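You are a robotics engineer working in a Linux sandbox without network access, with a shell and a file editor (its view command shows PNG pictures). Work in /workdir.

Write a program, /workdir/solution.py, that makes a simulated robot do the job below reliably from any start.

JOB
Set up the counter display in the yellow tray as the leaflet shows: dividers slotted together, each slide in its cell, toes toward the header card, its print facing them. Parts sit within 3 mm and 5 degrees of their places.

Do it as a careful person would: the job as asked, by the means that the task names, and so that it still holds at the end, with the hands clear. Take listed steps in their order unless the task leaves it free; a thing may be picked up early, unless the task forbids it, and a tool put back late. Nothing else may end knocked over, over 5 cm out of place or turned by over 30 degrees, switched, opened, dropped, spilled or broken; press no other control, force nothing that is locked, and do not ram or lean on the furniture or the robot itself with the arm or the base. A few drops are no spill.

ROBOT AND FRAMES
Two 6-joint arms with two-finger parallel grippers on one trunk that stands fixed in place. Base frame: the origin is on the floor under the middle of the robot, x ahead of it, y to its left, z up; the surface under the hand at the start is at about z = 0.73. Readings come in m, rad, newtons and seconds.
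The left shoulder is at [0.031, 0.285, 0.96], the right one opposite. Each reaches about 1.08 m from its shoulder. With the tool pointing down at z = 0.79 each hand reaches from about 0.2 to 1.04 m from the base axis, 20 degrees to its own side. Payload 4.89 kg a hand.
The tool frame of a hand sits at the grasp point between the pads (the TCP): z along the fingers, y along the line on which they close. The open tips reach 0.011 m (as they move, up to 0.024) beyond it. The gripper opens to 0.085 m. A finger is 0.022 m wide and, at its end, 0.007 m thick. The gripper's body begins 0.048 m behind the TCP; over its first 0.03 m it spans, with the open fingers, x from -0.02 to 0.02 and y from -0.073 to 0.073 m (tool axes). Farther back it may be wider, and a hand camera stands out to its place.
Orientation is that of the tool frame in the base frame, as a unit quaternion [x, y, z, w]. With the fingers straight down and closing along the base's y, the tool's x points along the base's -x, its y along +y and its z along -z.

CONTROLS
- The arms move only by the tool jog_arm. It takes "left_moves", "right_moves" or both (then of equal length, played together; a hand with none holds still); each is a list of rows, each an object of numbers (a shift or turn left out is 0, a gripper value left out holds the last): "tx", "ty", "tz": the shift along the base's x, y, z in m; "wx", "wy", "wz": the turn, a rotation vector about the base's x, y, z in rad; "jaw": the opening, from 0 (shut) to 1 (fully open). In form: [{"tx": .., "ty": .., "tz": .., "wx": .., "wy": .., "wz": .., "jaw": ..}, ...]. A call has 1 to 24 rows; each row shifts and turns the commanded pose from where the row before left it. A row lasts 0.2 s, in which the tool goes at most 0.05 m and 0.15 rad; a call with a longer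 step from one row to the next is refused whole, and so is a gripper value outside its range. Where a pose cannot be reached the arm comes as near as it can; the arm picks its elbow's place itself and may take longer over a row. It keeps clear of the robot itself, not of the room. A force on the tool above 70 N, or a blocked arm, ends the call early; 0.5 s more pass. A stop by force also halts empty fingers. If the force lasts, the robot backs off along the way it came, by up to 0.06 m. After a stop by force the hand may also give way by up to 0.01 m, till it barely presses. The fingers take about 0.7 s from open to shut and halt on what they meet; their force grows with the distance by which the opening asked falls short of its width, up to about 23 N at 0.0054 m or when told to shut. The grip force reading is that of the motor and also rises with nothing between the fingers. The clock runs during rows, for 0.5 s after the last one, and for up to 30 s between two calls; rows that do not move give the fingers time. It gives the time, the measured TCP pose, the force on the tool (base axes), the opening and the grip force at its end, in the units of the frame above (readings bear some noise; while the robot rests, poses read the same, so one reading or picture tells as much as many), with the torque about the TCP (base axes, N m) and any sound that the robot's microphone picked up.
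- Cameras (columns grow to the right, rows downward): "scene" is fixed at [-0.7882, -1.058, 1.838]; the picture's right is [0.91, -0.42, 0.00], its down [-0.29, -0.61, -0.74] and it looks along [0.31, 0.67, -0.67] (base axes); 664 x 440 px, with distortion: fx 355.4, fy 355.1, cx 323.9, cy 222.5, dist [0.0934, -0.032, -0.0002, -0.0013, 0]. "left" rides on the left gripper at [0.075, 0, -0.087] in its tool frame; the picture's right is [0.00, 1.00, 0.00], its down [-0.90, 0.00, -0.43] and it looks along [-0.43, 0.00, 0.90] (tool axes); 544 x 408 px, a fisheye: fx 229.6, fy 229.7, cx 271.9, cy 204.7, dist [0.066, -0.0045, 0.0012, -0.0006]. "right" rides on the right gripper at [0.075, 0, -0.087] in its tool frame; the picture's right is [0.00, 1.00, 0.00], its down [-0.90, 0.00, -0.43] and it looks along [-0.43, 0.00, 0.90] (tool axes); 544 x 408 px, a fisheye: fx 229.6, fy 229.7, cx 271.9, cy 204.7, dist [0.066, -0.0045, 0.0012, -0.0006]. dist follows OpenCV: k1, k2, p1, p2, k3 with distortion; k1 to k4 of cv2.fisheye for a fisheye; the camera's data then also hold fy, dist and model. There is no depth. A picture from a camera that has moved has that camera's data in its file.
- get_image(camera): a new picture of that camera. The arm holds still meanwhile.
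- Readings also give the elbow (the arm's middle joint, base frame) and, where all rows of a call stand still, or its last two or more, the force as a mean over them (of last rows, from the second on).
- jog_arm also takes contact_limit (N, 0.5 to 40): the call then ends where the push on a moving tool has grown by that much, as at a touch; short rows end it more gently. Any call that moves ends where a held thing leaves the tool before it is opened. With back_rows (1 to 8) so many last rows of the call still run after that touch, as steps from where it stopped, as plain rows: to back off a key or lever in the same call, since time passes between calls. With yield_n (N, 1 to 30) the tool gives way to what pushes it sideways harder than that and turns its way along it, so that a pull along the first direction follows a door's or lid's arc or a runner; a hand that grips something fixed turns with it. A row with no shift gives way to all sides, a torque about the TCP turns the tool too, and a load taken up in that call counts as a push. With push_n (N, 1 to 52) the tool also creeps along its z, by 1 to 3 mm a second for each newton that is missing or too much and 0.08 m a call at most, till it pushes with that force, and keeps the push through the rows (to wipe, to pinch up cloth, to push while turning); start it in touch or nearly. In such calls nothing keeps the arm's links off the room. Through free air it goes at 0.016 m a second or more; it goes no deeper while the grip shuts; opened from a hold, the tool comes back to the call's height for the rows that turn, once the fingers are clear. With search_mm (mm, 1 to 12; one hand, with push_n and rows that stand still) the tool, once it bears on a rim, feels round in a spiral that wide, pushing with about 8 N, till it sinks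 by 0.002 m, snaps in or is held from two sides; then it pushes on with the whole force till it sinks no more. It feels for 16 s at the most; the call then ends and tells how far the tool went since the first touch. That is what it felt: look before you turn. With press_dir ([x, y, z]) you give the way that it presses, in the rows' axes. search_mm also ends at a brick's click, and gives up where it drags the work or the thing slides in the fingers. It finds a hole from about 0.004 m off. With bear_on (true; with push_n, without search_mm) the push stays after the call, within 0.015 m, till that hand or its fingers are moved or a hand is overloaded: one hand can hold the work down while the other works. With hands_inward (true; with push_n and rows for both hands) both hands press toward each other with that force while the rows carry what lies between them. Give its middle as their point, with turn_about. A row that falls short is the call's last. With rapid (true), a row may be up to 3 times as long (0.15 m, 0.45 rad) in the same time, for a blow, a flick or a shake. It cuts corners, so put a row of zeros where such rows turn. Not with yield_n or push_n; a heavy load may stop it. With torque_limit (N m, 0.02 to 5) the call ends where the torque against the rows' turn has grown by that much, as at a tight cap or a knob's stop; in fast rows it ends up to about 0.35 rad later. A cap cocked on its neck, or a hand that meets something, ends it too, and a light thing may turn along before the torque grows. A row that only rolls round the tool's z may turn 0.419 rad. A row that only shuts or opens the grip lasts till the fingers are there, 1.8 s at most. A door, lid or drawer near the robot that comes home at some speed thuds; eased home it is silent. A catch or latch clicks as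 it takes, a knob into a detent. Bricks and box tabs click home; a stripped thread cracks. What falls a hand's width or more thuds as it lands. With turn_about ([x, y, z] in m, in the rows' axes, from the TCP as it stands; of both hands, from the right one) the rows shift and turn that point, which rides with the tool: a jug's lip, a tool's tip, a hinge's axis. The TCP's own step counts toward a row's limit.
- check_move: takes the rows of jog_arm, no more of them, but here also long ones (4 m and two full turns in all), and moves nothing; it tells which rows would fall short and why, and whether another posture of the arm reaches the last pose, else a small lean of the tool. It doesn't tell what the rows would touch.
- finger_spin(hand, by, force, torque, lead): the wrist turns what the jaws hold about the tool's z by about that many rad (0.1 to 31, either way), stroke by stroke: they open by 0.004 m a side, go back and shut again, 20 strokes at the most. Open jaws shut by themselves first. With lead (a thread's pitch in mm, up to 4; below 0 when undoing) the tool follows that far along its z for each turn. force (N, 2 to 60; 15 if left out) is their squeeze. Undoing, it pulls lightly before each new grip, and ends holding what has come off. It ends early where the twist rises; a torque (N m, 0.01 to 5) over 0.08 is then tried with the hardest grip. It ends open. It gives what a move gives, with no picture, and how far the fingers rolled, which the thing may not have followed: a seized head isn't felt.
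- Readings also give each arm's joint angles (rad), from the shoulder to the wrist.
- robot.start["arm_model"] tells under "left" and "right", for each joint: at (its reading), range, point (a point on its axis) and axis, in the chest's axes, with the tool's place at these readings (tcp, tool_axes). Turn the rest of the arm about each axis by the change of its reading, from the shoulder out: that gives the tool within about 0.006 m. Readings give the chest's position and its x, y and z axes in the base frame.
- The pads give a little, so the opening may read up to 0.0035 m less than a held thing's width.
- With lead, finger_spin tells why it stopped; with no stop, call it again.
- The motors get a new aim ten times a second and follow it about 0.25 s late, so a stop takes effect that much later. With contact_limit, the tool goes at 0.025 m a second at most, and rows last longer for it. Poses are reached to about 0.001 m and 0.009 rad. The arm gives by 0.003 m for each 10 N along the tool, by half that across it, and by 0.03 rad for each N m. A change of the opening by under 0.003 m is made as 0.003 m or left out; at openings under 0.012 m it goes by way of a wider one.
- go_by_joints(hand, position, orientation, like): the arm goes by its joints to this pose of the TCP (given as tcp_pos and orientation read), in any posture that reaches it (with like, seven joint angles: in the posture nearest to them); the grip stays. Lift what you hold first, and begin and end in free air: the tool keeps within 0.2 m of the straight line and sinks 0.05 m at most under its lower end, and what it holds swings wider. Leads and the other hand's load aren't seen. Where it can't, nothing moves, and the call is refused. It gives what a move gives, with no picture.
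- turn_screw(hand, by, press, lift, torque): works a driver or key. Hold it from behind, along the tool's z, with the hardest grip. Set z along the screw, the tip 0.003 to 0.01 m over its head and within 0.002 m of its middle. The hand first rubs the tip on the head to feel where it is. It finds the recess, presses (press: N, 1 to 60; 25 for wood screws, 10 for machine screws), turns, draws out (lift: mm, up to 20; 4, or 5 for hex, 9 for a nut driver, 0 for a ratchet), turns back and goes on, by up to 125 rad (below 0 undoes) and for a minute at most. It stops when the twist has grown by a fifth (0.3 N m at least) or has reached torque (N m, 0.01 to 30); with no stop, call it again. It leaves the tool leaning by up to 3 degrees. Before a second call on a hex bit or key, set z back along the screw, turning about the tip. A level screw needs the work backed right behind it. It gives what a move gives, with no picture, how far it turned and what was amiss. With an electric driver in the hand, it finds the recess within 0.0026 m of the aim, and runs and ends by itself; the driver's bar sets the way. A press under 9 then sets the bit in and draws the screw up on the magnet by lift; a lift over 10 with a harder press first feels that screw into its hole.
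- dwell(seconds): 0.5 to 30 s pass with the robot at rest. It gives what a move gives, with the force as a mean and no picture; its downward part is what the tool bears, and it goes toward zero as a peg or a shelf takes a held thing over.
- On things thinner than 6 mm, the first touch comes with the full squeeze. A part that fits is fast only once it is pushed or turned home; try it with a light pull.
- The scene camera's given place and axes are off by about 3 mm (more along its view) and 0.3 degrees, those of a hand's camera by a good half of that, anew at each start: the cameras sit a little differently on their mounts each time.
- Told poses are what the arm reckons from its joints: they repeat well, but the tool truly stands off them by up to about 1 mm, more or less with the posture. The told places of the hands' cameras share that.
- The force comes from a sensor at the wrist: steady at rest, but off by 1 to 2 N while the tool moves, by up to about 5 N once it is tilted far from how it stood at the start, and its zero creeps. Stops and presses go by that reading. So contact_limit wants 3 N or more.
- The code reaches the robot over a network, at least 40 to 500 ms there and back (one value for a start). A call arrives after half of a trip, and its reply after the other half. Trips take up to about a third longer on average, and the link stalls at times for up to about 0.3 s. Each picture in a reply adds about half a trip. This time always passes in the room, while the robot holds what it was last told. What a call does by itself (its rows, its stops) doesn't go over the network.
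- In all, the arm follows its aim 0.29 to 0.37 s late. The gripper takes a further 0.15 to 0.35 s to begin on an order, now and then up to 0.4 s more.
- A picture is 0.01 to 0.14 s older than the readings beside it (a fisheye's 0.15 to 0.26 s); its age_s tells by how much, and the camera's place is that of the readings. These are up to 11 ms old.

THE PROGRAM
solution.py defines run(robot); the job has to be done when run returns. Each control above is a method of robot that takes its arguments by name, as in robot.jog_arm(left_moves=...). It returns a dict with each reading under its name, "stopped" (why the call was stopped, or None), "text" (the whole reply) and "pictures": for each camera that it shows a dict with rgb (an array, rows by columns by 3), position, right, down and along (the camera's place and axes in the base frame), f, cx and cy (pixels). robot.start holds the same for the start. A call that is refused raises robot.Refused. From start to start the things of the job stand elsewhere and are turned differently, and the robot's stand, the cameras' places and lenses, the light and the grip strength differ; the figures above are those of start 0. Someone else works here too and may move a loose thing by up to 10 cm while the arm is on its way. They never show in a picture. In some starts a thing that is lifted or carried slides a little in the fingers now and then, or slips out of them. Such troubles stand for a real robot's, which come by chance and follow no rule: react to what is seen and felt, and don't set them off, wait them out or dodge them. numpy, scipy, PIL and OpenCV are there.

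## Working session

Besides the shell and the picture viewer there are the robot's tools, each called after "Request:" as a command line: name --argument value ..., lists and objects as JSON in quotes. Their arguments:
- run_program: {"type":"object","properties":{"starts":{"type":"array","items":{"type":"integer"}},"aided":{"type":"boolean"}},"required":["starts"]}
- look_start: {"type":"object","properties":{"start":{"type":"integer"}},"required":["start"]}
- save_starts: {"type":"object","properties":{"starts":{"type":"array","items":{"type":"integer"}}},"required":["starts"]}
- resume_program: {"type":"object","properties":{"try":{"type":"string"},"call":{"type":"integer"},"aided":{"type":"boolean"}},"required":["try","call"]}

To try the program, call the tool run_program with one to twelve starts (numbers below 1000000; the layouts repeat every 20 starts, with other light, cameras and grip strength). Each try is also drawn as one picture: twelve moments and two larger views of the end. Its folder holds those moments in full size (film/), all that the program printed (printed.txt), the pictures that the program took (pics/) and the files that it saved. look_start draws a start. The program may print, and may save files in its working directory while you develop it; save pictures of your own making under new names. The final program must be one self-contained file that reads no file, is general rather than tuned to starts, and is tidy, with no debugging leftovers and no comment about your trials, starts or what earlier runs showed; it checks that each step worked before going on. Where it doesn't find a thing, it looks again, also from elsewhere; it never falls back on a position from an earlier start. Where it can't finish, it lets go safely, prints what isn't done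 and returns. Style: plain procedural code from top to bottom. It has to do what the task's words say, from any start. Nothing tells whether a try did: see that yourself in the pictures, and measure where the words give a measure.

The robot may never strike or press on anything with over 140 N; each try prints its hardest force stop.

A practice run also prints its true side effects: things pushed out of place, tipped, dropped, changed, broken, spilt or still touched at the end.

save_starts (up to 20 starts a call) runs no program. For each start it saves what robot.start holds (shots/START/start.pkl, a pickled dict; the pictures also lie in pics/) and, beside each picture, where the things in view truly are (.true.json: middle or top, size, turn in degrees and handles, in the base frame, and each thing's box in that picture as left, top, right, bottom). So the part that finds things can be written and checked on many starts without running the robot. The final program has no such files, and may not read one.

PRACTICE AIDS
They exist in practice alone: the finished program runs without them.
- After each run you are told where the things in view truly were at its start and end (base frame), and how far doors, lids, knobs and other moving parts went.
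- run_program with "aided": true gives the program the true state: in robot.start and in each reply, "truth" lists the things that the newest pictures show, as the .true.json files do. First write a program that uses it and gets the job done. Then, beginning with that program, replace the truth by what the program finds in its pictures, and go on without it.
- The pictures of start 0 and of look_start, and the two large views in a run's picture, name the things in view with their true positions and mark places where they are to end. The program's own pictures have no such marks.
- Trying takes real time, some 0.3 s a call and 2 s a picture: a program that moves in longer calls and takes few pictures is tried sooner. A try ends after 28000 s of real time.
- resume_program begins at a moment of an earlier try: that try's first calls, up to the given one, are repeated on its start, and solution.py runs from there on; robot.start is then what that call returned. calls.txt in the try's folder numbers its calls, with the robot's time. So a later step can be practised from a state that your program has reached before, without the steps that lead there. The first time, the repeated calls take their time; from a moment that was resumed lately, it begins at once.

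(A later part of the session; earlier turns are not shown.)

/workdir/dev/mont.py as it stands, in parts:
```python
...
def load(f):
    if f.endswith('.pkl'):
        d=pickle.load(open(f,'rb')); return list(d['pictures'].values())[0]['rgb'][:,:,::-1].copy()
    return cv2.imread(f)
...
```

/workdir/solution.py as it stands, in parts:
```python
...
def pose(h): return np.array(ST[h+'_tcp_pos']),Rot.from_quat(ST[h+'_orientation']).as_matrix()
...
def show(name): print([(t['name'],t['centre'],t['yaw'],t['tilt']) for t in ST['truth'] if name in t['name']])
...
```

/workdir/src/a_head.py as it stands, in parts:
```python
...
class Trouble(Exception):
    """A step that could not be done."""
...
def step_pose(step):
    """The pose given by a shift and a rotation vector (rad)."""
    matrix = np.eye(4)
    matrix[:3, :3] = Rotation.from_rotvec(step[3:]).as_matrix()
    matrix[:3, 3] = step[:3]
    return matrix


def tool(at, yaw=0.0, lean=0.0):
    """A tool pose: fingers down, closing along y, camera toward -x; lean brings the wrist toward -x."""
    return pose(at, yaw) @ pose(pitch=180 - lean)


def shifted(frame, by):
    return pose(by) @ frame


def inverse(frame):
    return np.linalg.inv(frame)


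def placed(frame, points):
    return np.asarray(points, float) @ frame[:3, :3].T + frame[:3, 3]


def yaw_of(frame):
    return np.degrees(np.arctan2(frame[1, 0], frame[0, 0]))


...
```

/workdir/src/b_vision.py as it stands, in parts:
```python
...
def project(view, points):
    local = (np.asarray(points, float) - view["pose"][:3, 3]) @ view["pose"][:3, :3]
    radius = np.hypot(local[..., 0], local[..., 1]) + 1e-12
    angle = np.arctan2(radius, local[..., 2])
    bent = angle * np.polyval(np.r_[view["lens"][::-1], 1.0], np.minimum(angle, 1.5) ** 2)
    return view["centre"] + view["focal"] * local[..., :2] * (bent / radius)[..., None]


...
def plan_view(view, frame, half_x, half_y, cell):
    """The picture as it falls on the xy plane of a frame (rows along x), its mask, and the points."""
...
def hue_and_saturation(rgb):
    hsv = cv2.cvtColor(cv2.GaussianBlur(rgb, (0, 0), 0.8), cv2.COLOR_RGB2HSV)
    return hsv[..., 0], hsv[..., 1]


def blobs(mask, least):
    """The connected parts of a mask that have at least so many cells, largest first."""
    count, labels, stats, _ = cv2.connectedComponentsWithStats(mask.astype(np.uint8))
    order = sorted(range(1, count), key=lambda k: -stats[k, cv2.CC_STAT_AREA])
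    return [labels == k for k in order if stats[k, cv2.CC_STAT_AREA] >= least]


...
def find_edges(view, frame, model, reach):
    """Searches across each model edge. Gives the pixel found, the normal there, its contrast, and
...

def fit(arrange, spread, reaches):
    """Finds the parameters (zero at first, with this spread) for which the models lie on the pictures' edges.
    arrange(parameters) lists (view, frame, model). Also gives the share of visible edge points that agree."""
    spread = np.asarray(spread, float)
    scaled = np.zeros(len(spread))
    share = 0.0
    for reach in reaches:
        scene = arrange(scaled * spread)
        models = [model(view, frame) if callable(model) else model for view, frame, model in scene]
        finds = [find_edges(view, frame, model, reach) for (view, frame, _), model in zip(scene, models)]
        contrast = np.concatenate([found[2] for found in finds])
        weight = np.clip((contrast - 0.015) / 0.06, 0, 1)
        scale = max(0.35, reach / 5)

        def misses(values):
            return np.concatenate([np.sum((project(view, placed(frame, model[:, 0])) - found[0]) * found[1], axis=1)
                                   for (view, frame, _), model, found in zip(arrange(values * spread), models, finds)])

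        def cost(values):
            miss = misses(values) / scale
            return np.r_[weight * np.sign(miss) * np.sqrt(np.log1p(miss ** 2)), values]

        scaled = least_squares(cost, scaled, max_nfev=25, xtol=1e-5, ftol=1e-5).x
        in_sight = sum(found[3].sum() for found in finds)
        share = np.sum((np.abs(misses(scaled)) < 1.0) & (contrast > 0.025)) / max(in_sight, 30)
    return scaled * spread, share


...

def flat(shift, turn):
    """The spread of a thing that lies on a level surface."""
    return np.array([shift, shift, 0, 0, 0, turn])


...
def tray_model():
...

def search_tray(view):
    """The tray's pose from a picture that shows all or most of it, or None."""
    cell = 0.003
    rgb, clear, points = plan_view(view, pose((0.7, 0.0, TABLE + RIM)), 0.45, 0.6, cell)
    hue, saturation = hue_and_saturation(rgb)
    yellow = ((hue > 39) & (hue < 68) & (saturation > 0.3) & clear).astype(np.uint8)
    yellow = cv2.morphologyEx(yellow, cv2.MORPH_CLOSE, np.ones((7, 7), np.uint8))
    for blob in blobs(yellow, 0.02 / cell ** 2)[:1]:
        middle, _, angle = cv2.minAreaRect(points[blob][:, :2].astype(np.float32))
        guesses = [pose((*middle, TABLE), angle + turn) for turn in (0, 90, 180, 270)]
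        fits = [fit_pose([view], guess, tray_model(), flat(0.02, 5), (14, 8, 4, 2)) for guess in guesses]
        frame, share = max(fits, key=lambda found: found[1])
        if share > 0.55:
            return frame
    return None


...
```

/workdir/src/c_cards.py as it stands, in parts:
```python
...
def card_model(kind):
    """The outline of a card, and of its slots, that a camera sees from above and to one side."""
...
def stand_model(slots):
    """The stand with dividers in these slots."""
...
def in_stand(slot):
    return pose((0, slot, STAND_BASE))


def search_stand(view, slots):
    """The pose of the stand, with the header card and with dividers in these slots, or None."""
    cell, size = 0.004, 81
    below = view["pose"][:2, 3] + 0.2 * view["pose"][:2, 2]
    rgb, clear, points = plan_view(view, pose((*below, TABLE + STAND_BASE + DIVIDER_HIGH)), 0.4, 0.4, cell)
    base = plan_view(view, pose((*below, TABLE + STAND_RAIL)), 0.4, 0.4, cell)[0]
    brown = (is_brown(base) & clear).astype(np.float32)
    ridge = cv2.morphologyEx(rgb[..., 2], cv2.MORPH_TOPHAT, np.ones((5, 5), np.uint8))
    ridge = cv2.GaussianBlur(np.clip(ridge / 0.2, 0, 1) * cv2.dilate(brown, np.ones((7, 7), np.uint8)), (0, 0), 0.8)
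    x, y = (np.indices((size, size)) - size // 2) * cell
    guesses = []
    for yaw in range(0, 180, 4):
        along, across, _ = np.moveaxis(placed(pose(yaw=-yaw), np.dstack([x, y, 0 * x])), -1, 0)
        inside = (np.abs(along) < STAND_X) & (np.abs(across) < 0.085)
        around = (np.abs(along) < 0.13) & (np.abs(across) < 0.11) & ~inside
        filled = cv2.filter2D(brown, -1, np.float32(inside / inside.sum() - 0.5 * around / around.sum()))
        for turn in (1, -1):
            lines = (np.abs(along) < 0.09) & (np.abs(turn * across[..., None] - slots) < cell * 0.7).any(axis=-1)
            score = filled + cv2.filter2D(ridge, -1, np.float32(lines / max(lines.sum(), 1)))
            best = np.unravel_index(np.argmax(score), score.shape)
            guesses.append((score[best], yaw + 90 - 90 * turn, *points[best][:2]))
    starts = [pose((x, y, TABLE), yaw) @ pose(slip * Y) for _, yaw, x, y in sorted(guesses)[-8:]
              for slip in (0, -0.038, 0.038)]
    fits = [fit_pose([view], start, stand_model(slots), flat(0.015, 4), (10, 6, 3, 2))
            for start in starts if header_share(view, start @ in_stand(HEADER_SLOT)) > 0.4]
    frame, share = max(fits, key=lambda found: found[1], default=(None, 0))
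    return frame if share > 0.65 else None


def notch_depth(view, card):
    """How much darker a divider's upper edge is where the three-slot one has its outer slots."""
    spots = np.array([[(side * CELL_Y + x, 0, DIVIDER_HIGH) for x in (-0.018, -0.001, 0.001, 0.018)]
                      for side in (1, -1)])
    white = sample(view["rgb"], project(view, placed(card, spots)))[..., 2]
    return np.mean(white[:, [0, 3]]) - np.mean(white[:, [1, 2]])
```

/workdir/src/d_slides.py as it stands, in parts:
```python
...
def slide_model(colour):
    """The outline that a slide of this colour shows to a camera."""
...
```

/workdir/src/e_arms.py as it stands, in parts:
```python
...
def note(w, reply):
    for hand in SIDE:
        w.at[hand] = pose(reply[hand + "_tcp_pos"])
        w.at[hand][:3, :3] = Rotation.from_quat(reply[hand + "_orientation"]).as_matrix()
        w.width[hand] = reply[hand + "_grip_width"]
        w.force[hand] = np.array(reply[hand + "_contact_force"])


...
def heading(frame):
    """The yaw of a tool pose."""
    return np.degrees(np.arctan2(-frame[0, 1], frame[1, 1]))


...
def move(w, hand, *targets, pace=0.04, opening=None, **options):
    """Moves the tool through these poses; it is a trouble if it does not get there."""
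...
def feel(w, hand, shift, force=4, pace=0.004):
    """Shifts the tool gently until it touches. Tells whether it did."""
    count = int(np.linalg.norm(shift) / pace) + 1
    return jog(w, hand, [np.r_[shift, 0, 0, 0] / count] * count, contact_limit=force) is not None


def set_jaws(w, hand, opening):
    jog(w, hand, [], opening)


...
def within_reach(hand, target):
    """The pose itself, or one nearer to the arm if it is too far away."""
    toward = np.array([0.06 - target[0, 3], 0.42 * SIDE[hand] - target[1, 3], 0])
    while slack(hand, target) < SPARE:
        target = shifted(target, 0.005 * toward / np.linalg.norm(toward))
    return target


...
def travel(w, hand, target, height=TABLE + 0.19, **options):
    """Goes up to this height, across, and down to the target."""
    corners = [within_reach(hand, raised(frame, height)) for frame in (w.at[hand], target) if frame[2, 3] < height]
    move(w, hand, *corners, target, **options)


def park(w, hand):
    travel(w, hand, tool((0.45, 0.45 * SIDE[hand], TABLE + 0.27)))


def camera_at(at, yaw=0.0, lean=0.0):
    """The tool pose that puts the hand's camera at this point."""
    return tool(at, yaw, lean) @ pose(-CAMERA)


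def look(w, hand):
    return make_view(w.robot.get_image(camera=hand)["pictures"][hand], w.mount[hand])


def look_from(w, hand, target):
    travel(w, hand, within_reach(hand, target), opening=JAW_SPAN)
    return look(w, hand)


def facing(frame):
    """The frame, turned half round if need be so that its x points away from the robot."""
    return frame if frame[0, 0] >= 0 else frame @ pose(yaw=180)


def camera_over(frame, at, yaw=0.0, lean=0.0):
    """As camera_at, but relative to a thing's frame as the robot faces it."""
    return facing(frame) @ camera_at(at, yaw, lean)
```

View /tmp/a.png

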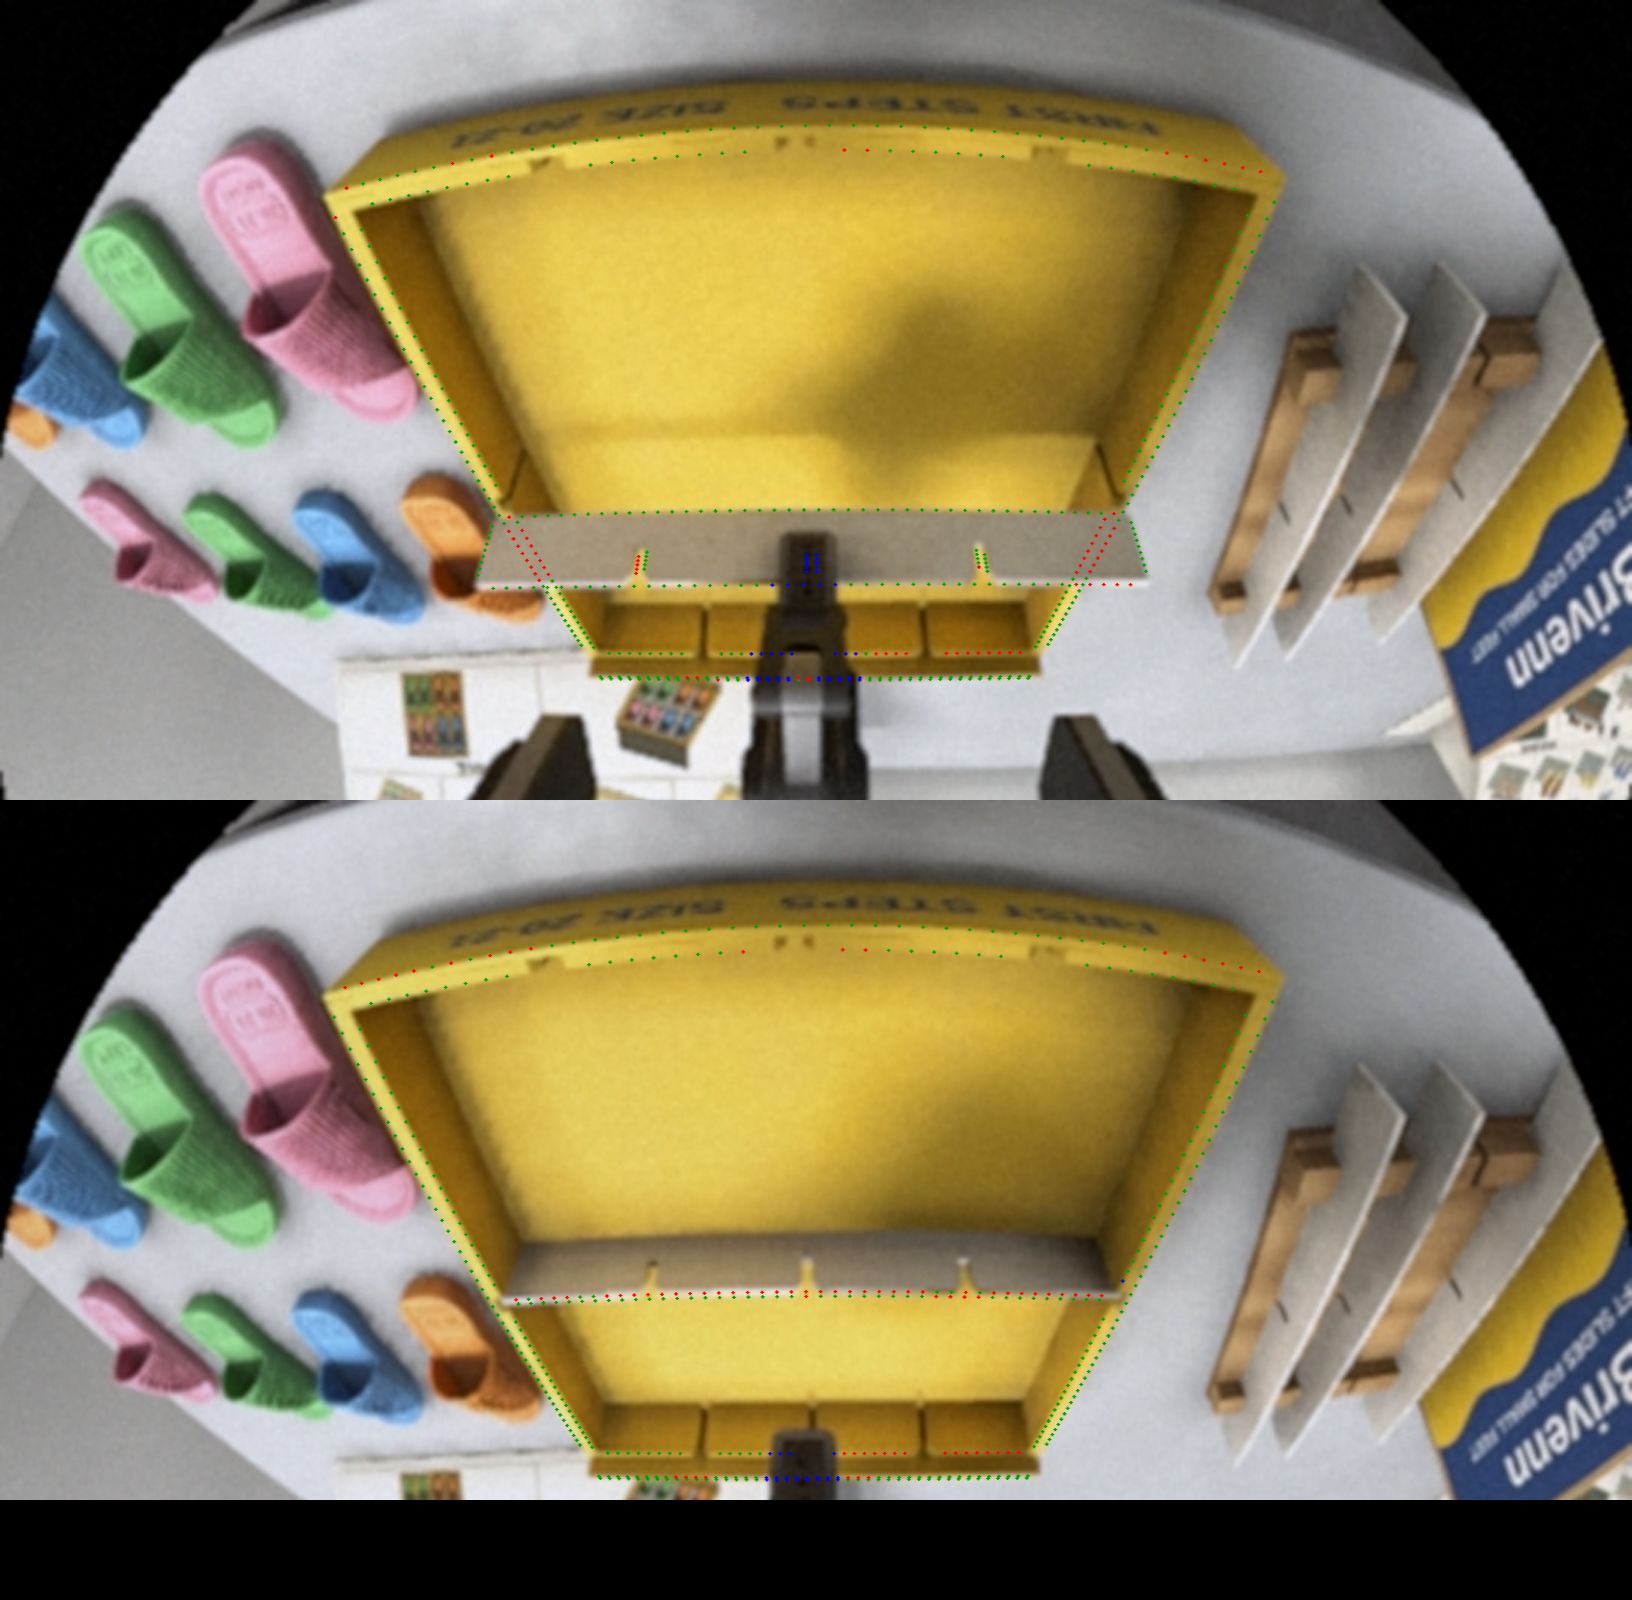

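```bash
cd /workdir; python3 - <<'E'
s=open('/workdir/src/b_vision.py').read()
a=s.index('def fit(arrange'); b=s.index('def flat(')
s=s[:a]+'''def agreement(view, frame, model):
    """The share of a model's visible edge points that lie on an edge in the picture."""
    model = model(view, frame) if callable(model) else model
    found, across, contrast, in_sight = find_edges(view, frame, model, 2)
    miss = np.sum((project(view, placed(frame, model[:, 0])) - found) * across, axis=1)
    return np.sum((np.abs(miss) < 1.2) & (contrast > 0.025)) / max(in_sight.sum(), 25)


def fit(arrange, spread, reaches):
    """Finds the parameters (zero at first, with this spread) for which the models lie on the pictures' edges.
    arrange(parameters) lists (view, frame, model); a model may be a function of view and frame."""
    spread = np.asarray(spread, float)
    scaled = np.zeros(len(spread))
    for reach in reaches:
        scene = arrange(scaled * spread)
        models = [model(view, frame) if callable(model) else model for view, frame, model in scene]
        finds = [find_edges(view, frame, model, reach) for (view, frame, _), model in zip(scene, models)]
        weight = np.clip((np.concatenate([found[2] for found in finds]) - 0.015) / 0.06, 0, 1)

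        def cost(values):
            miss = np.concatenate([np.sum((project(view, placed(frame, model[:, 0])) - found[0]) * found[1], axis=1)
                                   for (view, frame, _), model, found in zip(arrange(values * spread), models, finds)])
            return np.r_[weight * np.sign(miss) * np.sqrt(np.log1p((miss / max(0.4, reach / 5)) ** 2)), values]

        scaled = least_squares(cost, scaled, max_nfev=25, xtol=1e-5, ftol=1e-5).x
    return scaled * spread


def fit_pose(view, frame, model, spread, reaches=(6, 4, 2, 2)):
    """Fits one model; gives its pose and agreement. The spread holds shifts and turns in its frame; 0 fixes one."""
    spread = np.r_[spread[:3], np.radians(spread[3:])]
    free = np.eye(6)[spread > 0]
    values = fit(lambda v: [(view, frame @ step_pose(v @ free), model)], spread[spread > 0], reaches)
    frame = frame @ step_pose(values @ free)
    return frame, agreement(view, frame, model)


'''+s[b:]
a=s.index('def search_tray')
s=s[:a]+'''def fit_tray(view, guess, reaches=(6, 4, 2, 2)):
    """The tray's pose near a guess, and the lesser agreement of its lengthwise and its crosswise edges."""
    model = tray_model()
    tray, _ = fit_pose(view, guess, model, flat(0.01, 3), reaches)
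    lengthwise = np.abs(model[:, 1, 0]) > 0.5
    return tray, min(agreement(view, tray, model[lengthwise]), agreement(view, tray, model[~lengthwise]))


def search_tray(view):
    """The tray's pose from a picture that shows all or most of it, or None."""
    cell = 0.003
    rgb, clear, points = plan_view(view, pose((0.7, 0.0, TABLE + RIM)), 0.45, 0.6, cell)
    hue, saturation = hue_and_saturation(rgb)
    yellow = ((hue > 39) & (hue < 68) & (saturation > 0.3) & clear).astype(np.uint8)
    yellow = cv2.morphologyEx(yellow, cv2.MORPH_CLOSE, np.ones((7, 7), np.uint8))
    for blob in blobs(yellow, 0.02 / cell ** 2)[:1]:
        middle, _, angle = cv2.minAreaRect(points[blob][:, :2].astype(np.float32))
        fits = [fit_tray(view, pose((*middle, TABLE), angle + turn), (14, 8, 4, 2)) for turn in (0, 90, 180, 270)]
        tray, share = max(fits, key=lambda found: found[1])
        if share > 0.55:
            return tray
    return None


def fit_mount(views, tray):
    """How a camera really sits on its hand, from pictures of the tray taken with the hand turned about."""
    model = tray_model()

    def arrange(values):
        frame = tray @ pose((values[0], values[1], 0), values[2])
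        return [(dict(view, pose=view["told"] @ step_pose(values[3:])), frame, model) for view in views]

    values = fit(arrange, [0.01, 0.01, 3] + [0.002] * 3 + [0.003] * 3, (12, 8, 4, 2, 2))
    return values[3:], arrange(values)[0][1], min(agreement(*part) for part in arrange(values))
'''
open('/workdir/src/b_vision.py','w').write(s)
s=open('/workdir/src/c_cards.py').read().replace('fit_pose([view],','fit_pose(view,')
open('/workdir/src/c_cards.py','w').write(s)
E
cat >> src/d_slides.py <<'E'


def fit_slide(view, guess, colour, reaches=(8, 5, 3, 2)):
    return fit_pose(view, guess, slide_model(colour), flat(0.01, 8), reaches)


def search_slides(view, colour):
    """The poses of the slides of this colour that stand on the table."""
    cell = 0.003
    rgb, clear, points = plan_view(view, pose((0.7, -0.1, TABLE + 0.02)), 0.45, 0.7, cell)
    hue, saturation = hue_and_saturation(rgb)
    mask = (hue > HUES[colour][0]) & (hue < HUES[colour][1]) & (saturation > 0.22) & clear
    slides = []
    for blob in blobs(cv2.morphologyEx(np.uint8(mask), cv2.MORPH_OPEN, np.ones((3, 3), np.uint8)), 0.003 / cell ** 2):
        spots = points[blob][:, :2]
        axis = np.linalg.eigh(np.cov(spots.T))[1][:, 1]
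        yaw = np.degrees(np.arctan2(axis[1], axis[0]))
        fits = [fit_slide(view, pose((*spots.mean(axis=0), TABLE), yaw + turn) @ pose(-0.005 * X), colour)
                for turn in (0, 180)]
        slide, share = max(fits, key=lambda found: found[1])
        if share > 0.6:
            slides.append(slide)
    return slides
E
cat > src/f_job.py <<'E'


# ---------------------------------------------------------------- finding the tray and the stand

def find_tray(w):
    for x, y in ((0.6, 0.05), (0.7, 0.15), (0.55, -0.05)):
        w.tray = search_tray(look_from(w, "left", camera_at((x, y, TABLE + 0.4))))
        if w.tray is not None:
            return
    raise Trouble("the tray was not found")


def see_tray(w, view):
    tray, share = fit_tray(view, w.tray)
    if share < 0.5:
        raise Trouble("the tray is not where it was")
    w.tray = tray


def calibrate(w, hand):
    places = (((-0.03, 0, 0.30), 0, -10), ((0, -0.03, 0.29), 90, -10),
              ((-0.22, 0, 0.22), 0, 25), ((0, 0.03, 0.29), -90, -10))
    views = [look_from(w, hand, camera_over(w.tray, *place)) for place in places]
    mount, tray, share = fit_mount(views, w.tray)
    if share < 0.65:
        raise Trouble("the pictures of the tray do not agree")
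    w.mount[hand], w.tray = mount, tray


def find_stand(w):
    for x, y, yaw in ((0.03, 0.2, 90), (-0.1, 0.3, 0), (0.05, 0.35, 90), (-0.1, 0.42, 0)):
        view = look_from(w, "left", camera_over(w.tray, (x, y, 0.33), yaw, -5))
        w.stand = search_stand(view, w.slots)
        if w.stand is not None:
            return view
    raise Trouble("the card stand was not found")


def see_stand(w, view):
    stand, share = fit_pose(view, w.stand, stand_model(w.slots), flat(0.004, 1.5))
    if share < 0.6:
        raise Trouble("the card stand is not where it was")
    w.stand = stand


# ---------------------------------------------------------------- setting the cards

def take_card(w, slot, grip):
    """Lifts a card out of the stand; the grip is the tool's pose in the card's frame."""
    def target():
        return w.stand @ in_stand(slot) @ grip

    travel(w, "left", within_reach("left", shifted(target(), 0.05 * Z)), opening=0.035 if slot == HEADER_SLOT else 0.016)
    see_stand(w, look(w, "left"))
    move(w, "left", shifted(target(), 0.035 * Z), pace=0.01)
    if feel(w, "left", target()[:3, 3] - w.at["left"][:3, 3]):
        raise Trouble("the fingers met something above the card")
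    move(w, "left", target(), pace=0.01)
    set_jaws(w, "left", 0)
    if not 0.001 < w.width["left"] < 0.006:
        raise Trouble("the card is not in the fingers")
    w.hold = inverse(grip)
    move(w, "left", shifted(target(), 0.06 * Z), pace=0.012)


def move_card(w, *places, **options):
    """Brings the held card through these poses in the tray's frame."""
    move(w, "left", *[w.tray @ place @ inverse(w.hold) for place in places], **options)


def watch_from(w, kind, place):
    """Brings the right camera to where it sees the face of a card over this place."""
    x, y, _ = placed(inverse(facing(w.tray)) @ w.tray, place[:3, 3])
    at, yaw = ((x + 0.02, y - 0.28, 0.21), 90) if kind == "long" else ((x - 0.28, y, 0.23), 0)
    travel(w, "right", camera_over(w.tray, at, yaw, 38), opening=JAW_SPAN)


def see_card(w, kind):
    """Finds how the card lies in the fingers, with the tray in the same picture."""
    tray = w.tray
    view = look(w, "right")
    see_tray(w, view)
    offset = w.tray @ inverse(tray)
    w.tray = tray
    card, share = fit_pose(view, offset @ w.at["left"] @ w.hold, card_model(kind), [0.005, 0.0003, 0.005, 0, 4, 0],
                           (8, 4, 2, 2))
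    if share < 0.55:
        raise Trouble("the card was not seen in the fingers")
    w.hold = inverse(offset @ w.at["left"]) @ card


def set_divider(w, kind, slot, place):
    if kind == "cross":
        grip = tool((0, 0, DIVIDER_HIGH + 0.005))
    elif slot < STAND_SLOTS[-1]:
        grip = tool((-0.022, 0, DIVIDER_HIGH + 0.005))
    else:
        grip = tool((-0.138, 0, DIVIDER_HIGH + 0.005), lean=40)
    take_card(w, slot, grip)
    w.slots.remove(slot)
    above = shifted(place, 0.064 * Z)
    card = inverse(w.tray) @ w.at["left"] @ w.hold
    move_card(w, pose(above[:3, 3], yaw_of(card)), above, pace=0.03)
    see_tray(w, look(w, "left"))
    watch_from(w, kind, place)
    move_card(w, shifted(place, 0.052 * Z), pace=0.01)
    see_card(w, kind)
    if kind == "cross":
        low = place @ pose((LENGTH[kind] / 2, 0, 0))
        swing = pose((-LENGTH[kind] / 2, 0, 0))
        move_card(w, low @ pose((-0.0015, 0, 0.044), pitch=4) @ swing, pace=0.005)
        move_card(w, low @ pose((-0.0015, 0, 0.024), pitch=4) @ swing, pace=0.004, contact_limit=4)
        move_card(w, low @ pose((0.0005, 0, 0.024), pitch=4) @ swing, low @ pose((0.0015, 0, 0.024)) @ swing,
                  pace=0.002)
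        rest = 0.024
    else:
        move_card(w, shifted(place, (0.0015, 0, 0.044)), pace=0.005)
        move_card(w, shifted(place, (0.0015, 0, 0.021)), pace=0.004, contact_limit=4)
        look(w, "right")
        jog(w, "left", [np.r_[w.tray[:3, 0] * -0.0005, 0, 0, 0]] * 6)
        rest = 0.021
    look(w, "right")
    feel(w, "left", -(rest - 0.008) * Z, pace=0.002)
    look(w, "right")
    set_jaws(w, "left", 0.014)
    move(w, "left", shifted(w.at["left"], 0.06 * Z), pace=0.02)
    view = look(w, "right")
    tray, _ = fit_tray(view, w.tray)
    fit_pose(view, tray @ place, card_model(kind), [0, 0, 0.01, 0, 4, 0])


def set_dividers(w):
    view = find_stand(w)
    cross = max(w.slots, key=lambda slot: notch_depth(view, w.stand @ in_stand(slot)))
    set_divider(w, "cross", cross, pose((CROSS_X, 0, FLOOR), -90 if w.tray[0, 0] > 0 else 90))
    for slot, y in zip(list(w.slots), (-CELL_Y, 0, CELL_Y)):
        set_divider(w, "long", slot, pose((CROSS_X, y, FLOOR), 0 if w.tray[0, 0] > 0 else 180))


def run(robot):
    w = SimpleNamespace(robot=robot, at={}, width={}, force={}, mount={hand: np.zeros(6) for hand in SIDE},
                        tray=None, stand=None, slots=list(STAND_SLOTS), hold=None)
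    note(w, robot.start)
    park(w, "right")
    find_tray(w)
    calibrate(w, "left")
    park(w, "left")
    calibrate(w, "right")
    park(w, "right")
    set_dividers(w)
E
cat > dev/hooks.py <<'E'


# ======== development hooks (never part of the final program)
import pickle as _pk, sys as _sys, time as _time
np.set_printoptions(precision=4, suppress=True, linewidth=200)
_S = {"n": 0, "t": 0, "truth": [], "calls": 0, "w": None}
def _ps(f):
    e = Rotation.from_matrix(f[:3, :3]).as_euler('ZYX', degrees=True)
    return '[%.1f %.1f %.1f] y%.2f p%.2f r%.2f' % (*(f[:3, 3] * 1000), *e)
def _pt(f):
    return '[%.1f %.1f %.1f] h%.1f' % (*(f[:3, 3] * 1000), heading(f))
def _who(k=2):
    f = _sys._getframe(k); names = []
    while f is not None and f.f_code.co_name != 'run':
        if not f.f_code.co_name.startswith(('_', '<')): names.append(f.f_code.co_name)
        f = f.f_back
    return names
class _Robot:
    def __init__(s, r): s.r = r; s.start = r.start; s.Refused = r.Refused
    def __getattr__(s, name):
        def call(**kw):
            _S["calls"] += 1
            out = getattr(s.r, name)(**kw)
            _S["t"] = out.get("time", _S["t"]); _S["truth"] = out.get("truth", _S["truth"])
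            if name == 'jog_arm': _S["last"] = out
            return out
        return call
def _wrap(name, show):
    inner = globals()[name]
    def _outer(*a, **k):
        out = inner(*a, **k); text = show(out, *a, **k)
        if text: print('%3d %5.0f %s: %s' % (_S["calls"], _S["t"], '<'.join(_who()[:3]), text))
        return out
    globals()[name] = _outer
def _jog(out, w, hand, steps, opening=None, **k):
    _S["w"] = w
    if 'travel' in _who(3) and not out: return None
    return '%s %s F%s T%s w%.1f %s' % (hand[0], _pt(w.at[hand]), w.force[hand], _S["last"][hand + '_torque'], w.width[hand] * 1000, (out or '')[:90])
def _look(out, w, hand):
    out["n"] = _S["n"]; _pk.dump({"mount": w.mount[hand], "tray": w.tray}, open('v%03d.pkl' % _S["calls"], 'wb')); _S["n"] += 1
    near = [t for t in _S["truth"] if w.tray is not None and np.linalg.norm(np.array(t['centre'][:2]) - w.tray[:2, 3]) < 0.16 and (t['centre'][2] > 0.758 or t['tilt'])]
    return 'LOOK %s ' % hand + ' '.join('%s%s y%g t%g' % (t['name'][:5], t['centre'], t['yaw'], t['tilt']) for t in near)
def _fit(out, view, frame, model, spread, reaches=None):
    who = _who(3); w = _S["w"]
    if any(n.startswith('search') or n == 'fit_tray' for n in who): return None
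    return 'fit %s share %.2f' % (_ps(out[0]), out[1]) + (' intray %s' % _ps(inverse(_S["tray"]) @ out[0]) if "tray" in _S else '')
def _tray(out, *a, **k):
    if any(n.startswith('search') for n in _who(3)): return None
    _S["tray"] = out[0]
    return 'tray %s share %.2f' % (_ps(out[0]), out[1])
_wrap('jog', _jog); _wrap('look', _look); _wrap('fit_pose', _fit); _wrap('fit_tray', _tray)
_wrap('fit_mount', lambda out, *a: 'mount %s tray %s share %.2f' % (out[0] * 1000, _ps(out[1]), out[2]))
for _n in ('search_tray', 'search_stand'): _wrap(_n, lambda out, *a: 'found ' + (_ps(out) if out is not None else 'None'))
_wrap('search_slides', lambda out, v, c: c + ' ' + ' | '.join(map(_ps, out)))
def _keep(name):
    inner = globals()[name]
    def _outer(w, *a, **k):
        _pk.dump({k: v for k, v in vars(w).items() if k != 'robot'}, open('w%03d.pkl' % _S["calls"], 'wb'))
        print('=== %s %s at call %d' % (name, [x for x in a if not isinstance(x, np.ndarray)], _S["calls"]))
        return inner(w, *a, **k)
    globals()[name] = _outer
for _n in ('set_divider', 'set_slide', 'set_header', 'shove_tray'):
    if _n in globals(): _keep(_n)
def _load(robot, f):
    w = SimpleNamespace(robot=robot, **_pk.load(open(f, 'rb'))); note(w, robot.start); return w
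_run = run
def run(robot):
    t = _time.time()
    try: (globals().get('_resume') or _run)(_Robot(robot))
    finally: print('END real %.0f s, sim %.0f s, calls %d, looks %d' % (_time.time() - t, _S["t"], _S["calls"], _S["n"]))
E
cat > mk.sh <<'E'
#!/bin/bash
# mk.sh final | mk.sh [extra dev file]
cd /workdir
if [ "$1" = final ]; then cat src/*.py > solution.py; else cat src/*.py dev/hooks.py $1 > solution.py; fi
python3 -c "import ast;ast.parse(open('solution.py').read())"; python3 -m pyflakes solution.py 2>/dev/null | head
E
chmod +x mk.sh; ./mk.sh
```

```text
(no output)
```

Request:
run_program --starts '[0]' --aided true

```text
start 0: the program crashed; ended at 133 s after 55 calls; force stops 1, the hardest at 96 N; side effects: show rib2 is still touched; picture: runs/007_start0/film.png
truly, at the start (base frame, m): display tray middle [0.579, 0.034, 0.756], turned -88.0 degrees; three-slot divider middle [0.572, 0.358, 0.755], turned 18.0 degrees; one-slot divider middle [0.56, 0.394, 0.755], turned 18.0 degrees; one-slot divider middle [0.583, 0.322, 0.755], turned 18.0 degrees; one-slot divider middle [0.595, 0.286, 0.755], turned 18.0 degrees; header card middle [0.549, 0.427, 0.805], turned 18.0 degrees; blue slide middle [0.677, -0.242, 0.752], turned -93.0 degrees; blue slide middle [0.483, -0.337, 0.752], turned -92.0 degrees; pink slide middle [0.65, -0.419, 0.752], turned -90.0 degrees; pink slide middle [0.486, -0.161, 0.752], turned -85.0 degrees; orange slide middle [0.473, -0.417, 0.752], turned -86.0 degrees; orange slide middle [0.67, -0.158, 0.752], turned -87.0 degrees; green slide middle [0.494, -0.244, 0.752], turned -88.0 degrees; green slide middle [0.672, -0.324, 0.752], turned -84.0 degrees; card stand middle [0.572, 0.358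, 0.741], turned -72.0 degrees; leaflet middle [0.896, -0.149, 0.863], turned -81.0 degrees
truly, at the end (base frame, m): display tray middle [0.579, 0.033, 0.756], turned -87.0 degrees; three-slot divider middle [0.577, 0.033, 0.751], turned -88.0 degrees; one-slot divider middle [0.56, 0.392, 0.755], turned 18.0 degrees; one-slot divider middle [0.584, 0.32, 0.755], turned 18.0 degrees; one-slot divider middle [0.603, -0.045, 0.819], turned 8.0 degrees; header card middle [0.55, 0.425, 0.805], turned 18.0 degrees; blue slide middle [0.677, -0.242, 0.752], turned -93.0 degrees; blue slide middle [0.483, -0.337, 0.752], turned -92.0 degrees; pink slide middle [0.65, -0.419, 0.752], turned -90.0 degrees; pink slide middle [0.486, -0.161, 0.752], turned -85.0 degrees; orange slide middle [0.473, -0.417, 0.752], turned -86.0 degrees; orange slide middle [0.67, -0.158, 0.752], turned -87.0 degrees; green slide middle [0.494, -0.244, 0.752], turned -88.0 degrees; green slide middle [0.672, -0.324, 0.752], turned -84.0 degrees; leaflet middle [0.896, -0.149, 0.863], turned -81.0 degrees; card stand middle [0.572, 0.356, 0.741], turned -72.0 degrees
.03, -0.01] w16.6 
 50   121 move<take_card<set_divider: l [571.3 276.2 777.5] h18.3 F[ 0.4  0.4 -0.3] T[-0.04, 0.05, -0.02] w16.6 
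 51   123 set_jaws<take_card<set_divider: l [571.3 276.2 777.5] h18.3 F[ 0.   0.8 -0.2] T[-0.01, 0.03, -0.03] w2.9 
 52   126 move<take_card<set_divider: l [571.3 276.0 836.7] h18.3 F[ 0.2  0.2 -0.9] T[-0.01, 0.01, -0.02] w2.9 
 53   130 move<move_card<set_divider: l [559.1 -34.1 836.8] h2.5 F[0.4 0.3 0.4] T[-0.03, 0.04, -0.01] w2.9 
 54   130 set_divider<set_dividers: LOOK left one-s[0.585, -0.034, 0.814] y2 t0
 54   130 see_tray<set_divider<set_dividers: tray [580.3 32.7 730.0] y2.54 p0.00 r0.00 share 1.00
 55   133 move<travel<watch_from: r [520.3 -97.4 925.9] h58.5 F[-0.4 -5.3 -6.7] T[0.71, -0.24, 0.1] w85.1 stopped in row 9 (left hand): the force on the tool passed its limit at 96 N (the readings
END real 211 s, sim 133 s, calls 55, looks 18
Traceback (most recent call last):
  File "solution.py", line 778, in run
    try: (globals().get('_resume') or _run)(_Robot(robot))
         ~~~~~~~~~~~~~~~~~~~~~~~~~~~~~~~~~~^^^^^^^^^^^^^^^
  File "solution.py", line 709, in run
    set_dividers(w)
    ~~~~~~~~~~~~^^^
  File "solution.py", line 696, in set_dividers
    set_divider(w, "long", slot, pose((CROSS_X, y, FLOOR), 0 if w.tray[0, 0] > 0 else 180))
    ~~~~~~~~~~~^^^^^^^^^^^^^^^^^^^^^^^^^^^^^^^^^^^^^^^^^^^^^^^^^^^^^^^^^^^^^^^^^^^^^^^^^^^^
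  File "solution.py", line 769, in _outer
    return inner(w, *a, **k)
  File "solution.py", line 664, in set_divider
    watch_from(w, kind, place)
    ~~~~~~~~~~^^^^^^^^^^^^^^^^
  File "solution.py", line 634, in watch_from
    travel(w, "right", camera_over(w.tray, at, yaw, 38), opening=JAW_SPAN)
    ~~~~~~^^^^^^^^^^^^^^^^^^^^^^^^^^^^^^^^^^^^^^^^^^^^^^^^^^^^^^^^^^^^^^^^
  File "solution.py", line 531, in travel
    move(w, hand, *corners, target, **options)
    ~~~~^^^^^^^^^^^^^^^^^^^^^^^^^^^^^^^^^^^^^^
  File "solution.py", line 493, in move
    raise Trouble(f"the {hand} hand did not get to its place ({stopped or 'out of reach'})")
<run_path>.Trouble: the right hand did not get to its place (stopped in row 9 (left hand): the force on the tool passed its limit at 96 N (the readings are from after the stop) (hand on the other arm); the commanded pose is now the measured one)
```

```bash
cd /workdir; cut -c1-200 runs/007_start0/printed.txt | head -70; ls runs/007_start0/pics | head -8
```

```text
  3     5 look_from<find_tray: LOOK left 
  3     5 find_tray: found [579.9 33.9 730.0] y2.47 p0.00 r0.00
  5     8 look_from<calibrate: LOOK left 
  7    13 look_from<calibrate: LOOK left 
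  9    18 look_from<calibrate: LOOK left 
 11    24 look_from<calibrate: LOOK left 
 11    24 calibrate: mount [ 0.2355  0.5026 -1.9701  2.156  -2.7538 -0.6101] tray [579.8 33.7 730.0] y2.40 p0.00 r0.00 share 0.95
 14    33 look_from<calibrate: LOOK right 
 16    37 look_from<calibrate: LOOK right 
 18    43 look_from<calibrate: LOOK right 
 20    48 look_from<calibrate: LOOK right 
 20    48 calibrate: mount [ 0.4009 -0.5936 -3.4027 -1.7345 -3.4456  1.4601] tray [578.5 35.1 730.0] y2.43 p0.00 r0.00 share 0.93
 23    58 look_from<find_stand<set_dividers: LOOK left 
 23    58 find_stand<set_dividers: found [572.0 357.3 730.0] y18.17 p0.00 r0.00
=== set_divider ['cross', 0.0] at call 23
 25    63 take_card<set_divider<set_dividers: LOOK left 
 25    63 see_stand<take_card<set_divider: fit [570.2 356.9 730.0] y18.11 p0.00 r0.00 share 0.80
 26    66 move<take_card<set_divider: l [569.5 357.3 812.0] h18.1 F[0.2 0.7 0.4] T[-0.09, 0.02, 0.0] w16.3 
 27    69 feel<take_card<set_divider: l [570.6 357.0 776.9] h18.1 F[0.4 1.1 0.7] T[-0.15, 0.04, -0.01] w16.3 
 28    71 move<take_card<set_divider: l [570.6 357.0 776.9] h18.1 F[0.2 0.9 0.8] T[-0.11, 0.03, 0.0] w16.3 
 29    73 set_jaws<take_card<set_divider: l [570.6 357.0 776.9] h18.1 F[0.2 1.1 0.4] T[-0.13, 0.04, 0.0] w2.9 
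 30    76 move<take_card<set_divider: l [569.5 356.9 836.7] h18.1 F[ 0.2  0.3 -0.3] T[-0.03, 0.02, -0.01] w2.9 
 32    83 move<move_card<set_divider: l [576.3 33.9 836.5] h-87.4 F[ 0.2  0.7 -0.2] T[-0.12, 0.0, -0.02] w2.9 
 33    83 set_divider<set_dividers: LOOK left three[0.576, 0.032, 0.815] y-87 t0
 33    83 see_tray<set_divider<set_dividers: tray [580.0 33.9 730.0] y2.44 p0.00 r0.00 share 1.00
 35    90 move<move_card<set_divider: l [578.2 34.1 825.5] h-87.4 F[-0.3  0.   0.2] T[0.01, -0.05, 0.03] w2.9 
 36    90 see_card<set_divider<set_dividers: LOOK right three[0.578, 0.032, 0.804] y-87 t0
 36    90 see_tray<see_card<set_divider: tray [578.1 35.0 730.0] y2.44 p0.00 r0.00 share 0.78
 36    90 see_card<set_divider<set_dividers: fit [576.7 32.5 787.6] y-87.40 p-0.26 r0.16 share 0.93 intray [-1.5 -2.4 57.6] y-89.84 p-0.26 r0.16
 37    93 move<move_card<set_divider: l [577.1 35.1 825.6] h-87.8 F[0.  0.6 0. ] T[-0.11, -0.01, 0.01] w2.9 
 38    96 move<move_card<set_divider: l [578.2 35.6 805.0] h-87.5 F[-0.2  0.5  0.3] T[-0.09, -0.02, -0.01] w2.9 
 39    99 move<move_card<set_divider: l [577.2 34.7 795.4] h-87.4 F[-0.2 -0.3  0. ] T[0.04, -0.06, -0.01] w2.9 
 40    99 set_divider<set_dividers: LOOK right three[0.577, 0.033, 0.774] y-87 t0
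 41   103 feel<set_divider<set_dividers: l [577.9 34.3 779.2] h-87.4 F[0.1 0.5 0.2] T[-0.06, 0.01, 0.01] w2.9 
 42   103 set_divider<set_dividers: LOOK right 
 43   105 set_jaws<set_divider<set_dividers: l [577.9 34.3 779.2] h-87.4 F[-0.1  0.5  0.3] T[-0.06, -0.03, 0.0] w14.1 
 44   107 move<set_divider<set_dividers: l [577.8 34.6 839.2] h-87.4 F[ 0.1  0.5 -0.4] T[-0.06, 0.01, -0.01] w14.1 
 45   107 set_divider<set_dividers: LOOK right 
 45   107 set_divider<set_dividers: tray [578.3 33.6 730.0] y2.46 p0.00 r0.00 share 1.00
 45   107 set_divider<set_dividers: fit [576.3 33.6 733.6] y-87.54 p-1.22 r0.00 share 0.79 intray [-2.0 -0.0 3.6] y-90.00 p-1.22 r0.00
=== set_divider ['long', -0.076] at call 45
 47   114 take_card<set_divider<set_dividers: LOOK left 
 47   114 see_stand<take_card<set_divider: fit [568.3 355.3 730.0] y18.18 p0.00 r0.00 share 0.91 intray [3.8 321.7 0.0] y15.71 p0.00 r0.00
 48   116 move<take_card<set_divider: l [571.4 276.0 812.3] h18.3 F[0.4 0.3 0.3] T[-0.05, 0.06, 0.02] w16.6 
 49   120 feel<take_card<set_divider: l [571.3 275.9 776.5] h18.3 F[0.4 0.3 0.4] T[-0.02, 0.03, -0.01] w16.6 
 50   121 move<take_card<set_divider: l [571.3 276.2 777.5] h18.3 F[ 0.4  0.4 -0.3] T[-0.04, 0.05, -0.02] w16.6 
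 51   123 set_jaws<take_card<set_divider: l [571.3 276.2 777.5] h18.3 F[ 0.   0.8 -0.2] T[-0.01, 0.03, -0.03] w2.9 
 52   126 move<take_card<set_divider: l [571.3 276.0 836.7] h18.3 F[ 0.2  0.2 -0.9] T[-0.01, 0.01, -0.02] w2.9 
 53   130 move<move_card<set_divider: l [559.1 -34.1 836.8] h2.5 F[0.4 0.3 0.4] T[-0.03, 0.04, -0.01] w2.9 
 54   130 set_divider<set_dividers: LOOK left one-s[0.585, -0.034, 0.814] y2 t0
 54   130 see_tray<set_divider<set_dividers: tray [580.3 32.7 730.0] y2.54 p0.00 r0.00 share 1.00
 55   133 move<travel<watch_from: r [520.3 -97.4 925.9] h58.5 F[-0.4 -5.3 -6.7] T[0.71, -0.24, 0.1] w85.1 stopped in row 9 (left hand): the force on the tool passed its limit at 96 N (the readings
END real 211 s, sim 133 s, calls 55, looks 18
Traceback (most recent call last):
  File "solution.py", line 778, in run
    try: (globals().get('_resume') or _run)(_Robot(robot))
         ~~~~~~~~~~~~~~~~~~~~~~~~~~~~~~~~~~^^^^^^^^^^^^^^^
  File "solution.py", line 709, in run
    set_dividers(w)
    ~~~~~~~~~~~~^^^
  File "solution.py", line 696, in set_dividers
    set_divider(w, "long", slot, pose((CROSS_X, y, FLOOR), 0 if w.tray[0, 0] > 0 else 180))
    ~~~~~~~~~~~^^^^^^^^^^^^^^^^^^^^^^^^^^^^^^^^^^^^^^^^^^^^^^^^^^^^^^^^^^^^^^^^^^^^^^^^^^^^
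  File "solution.py", line 769, in _outer
    return inner(w, *a, **k)
  File "solution.py", line 664, in set_divider
000_left.json
000_left.png
000_right.json
000_right.png
000_scene.json
000_scene.png
004_left.json
004_left.png
```

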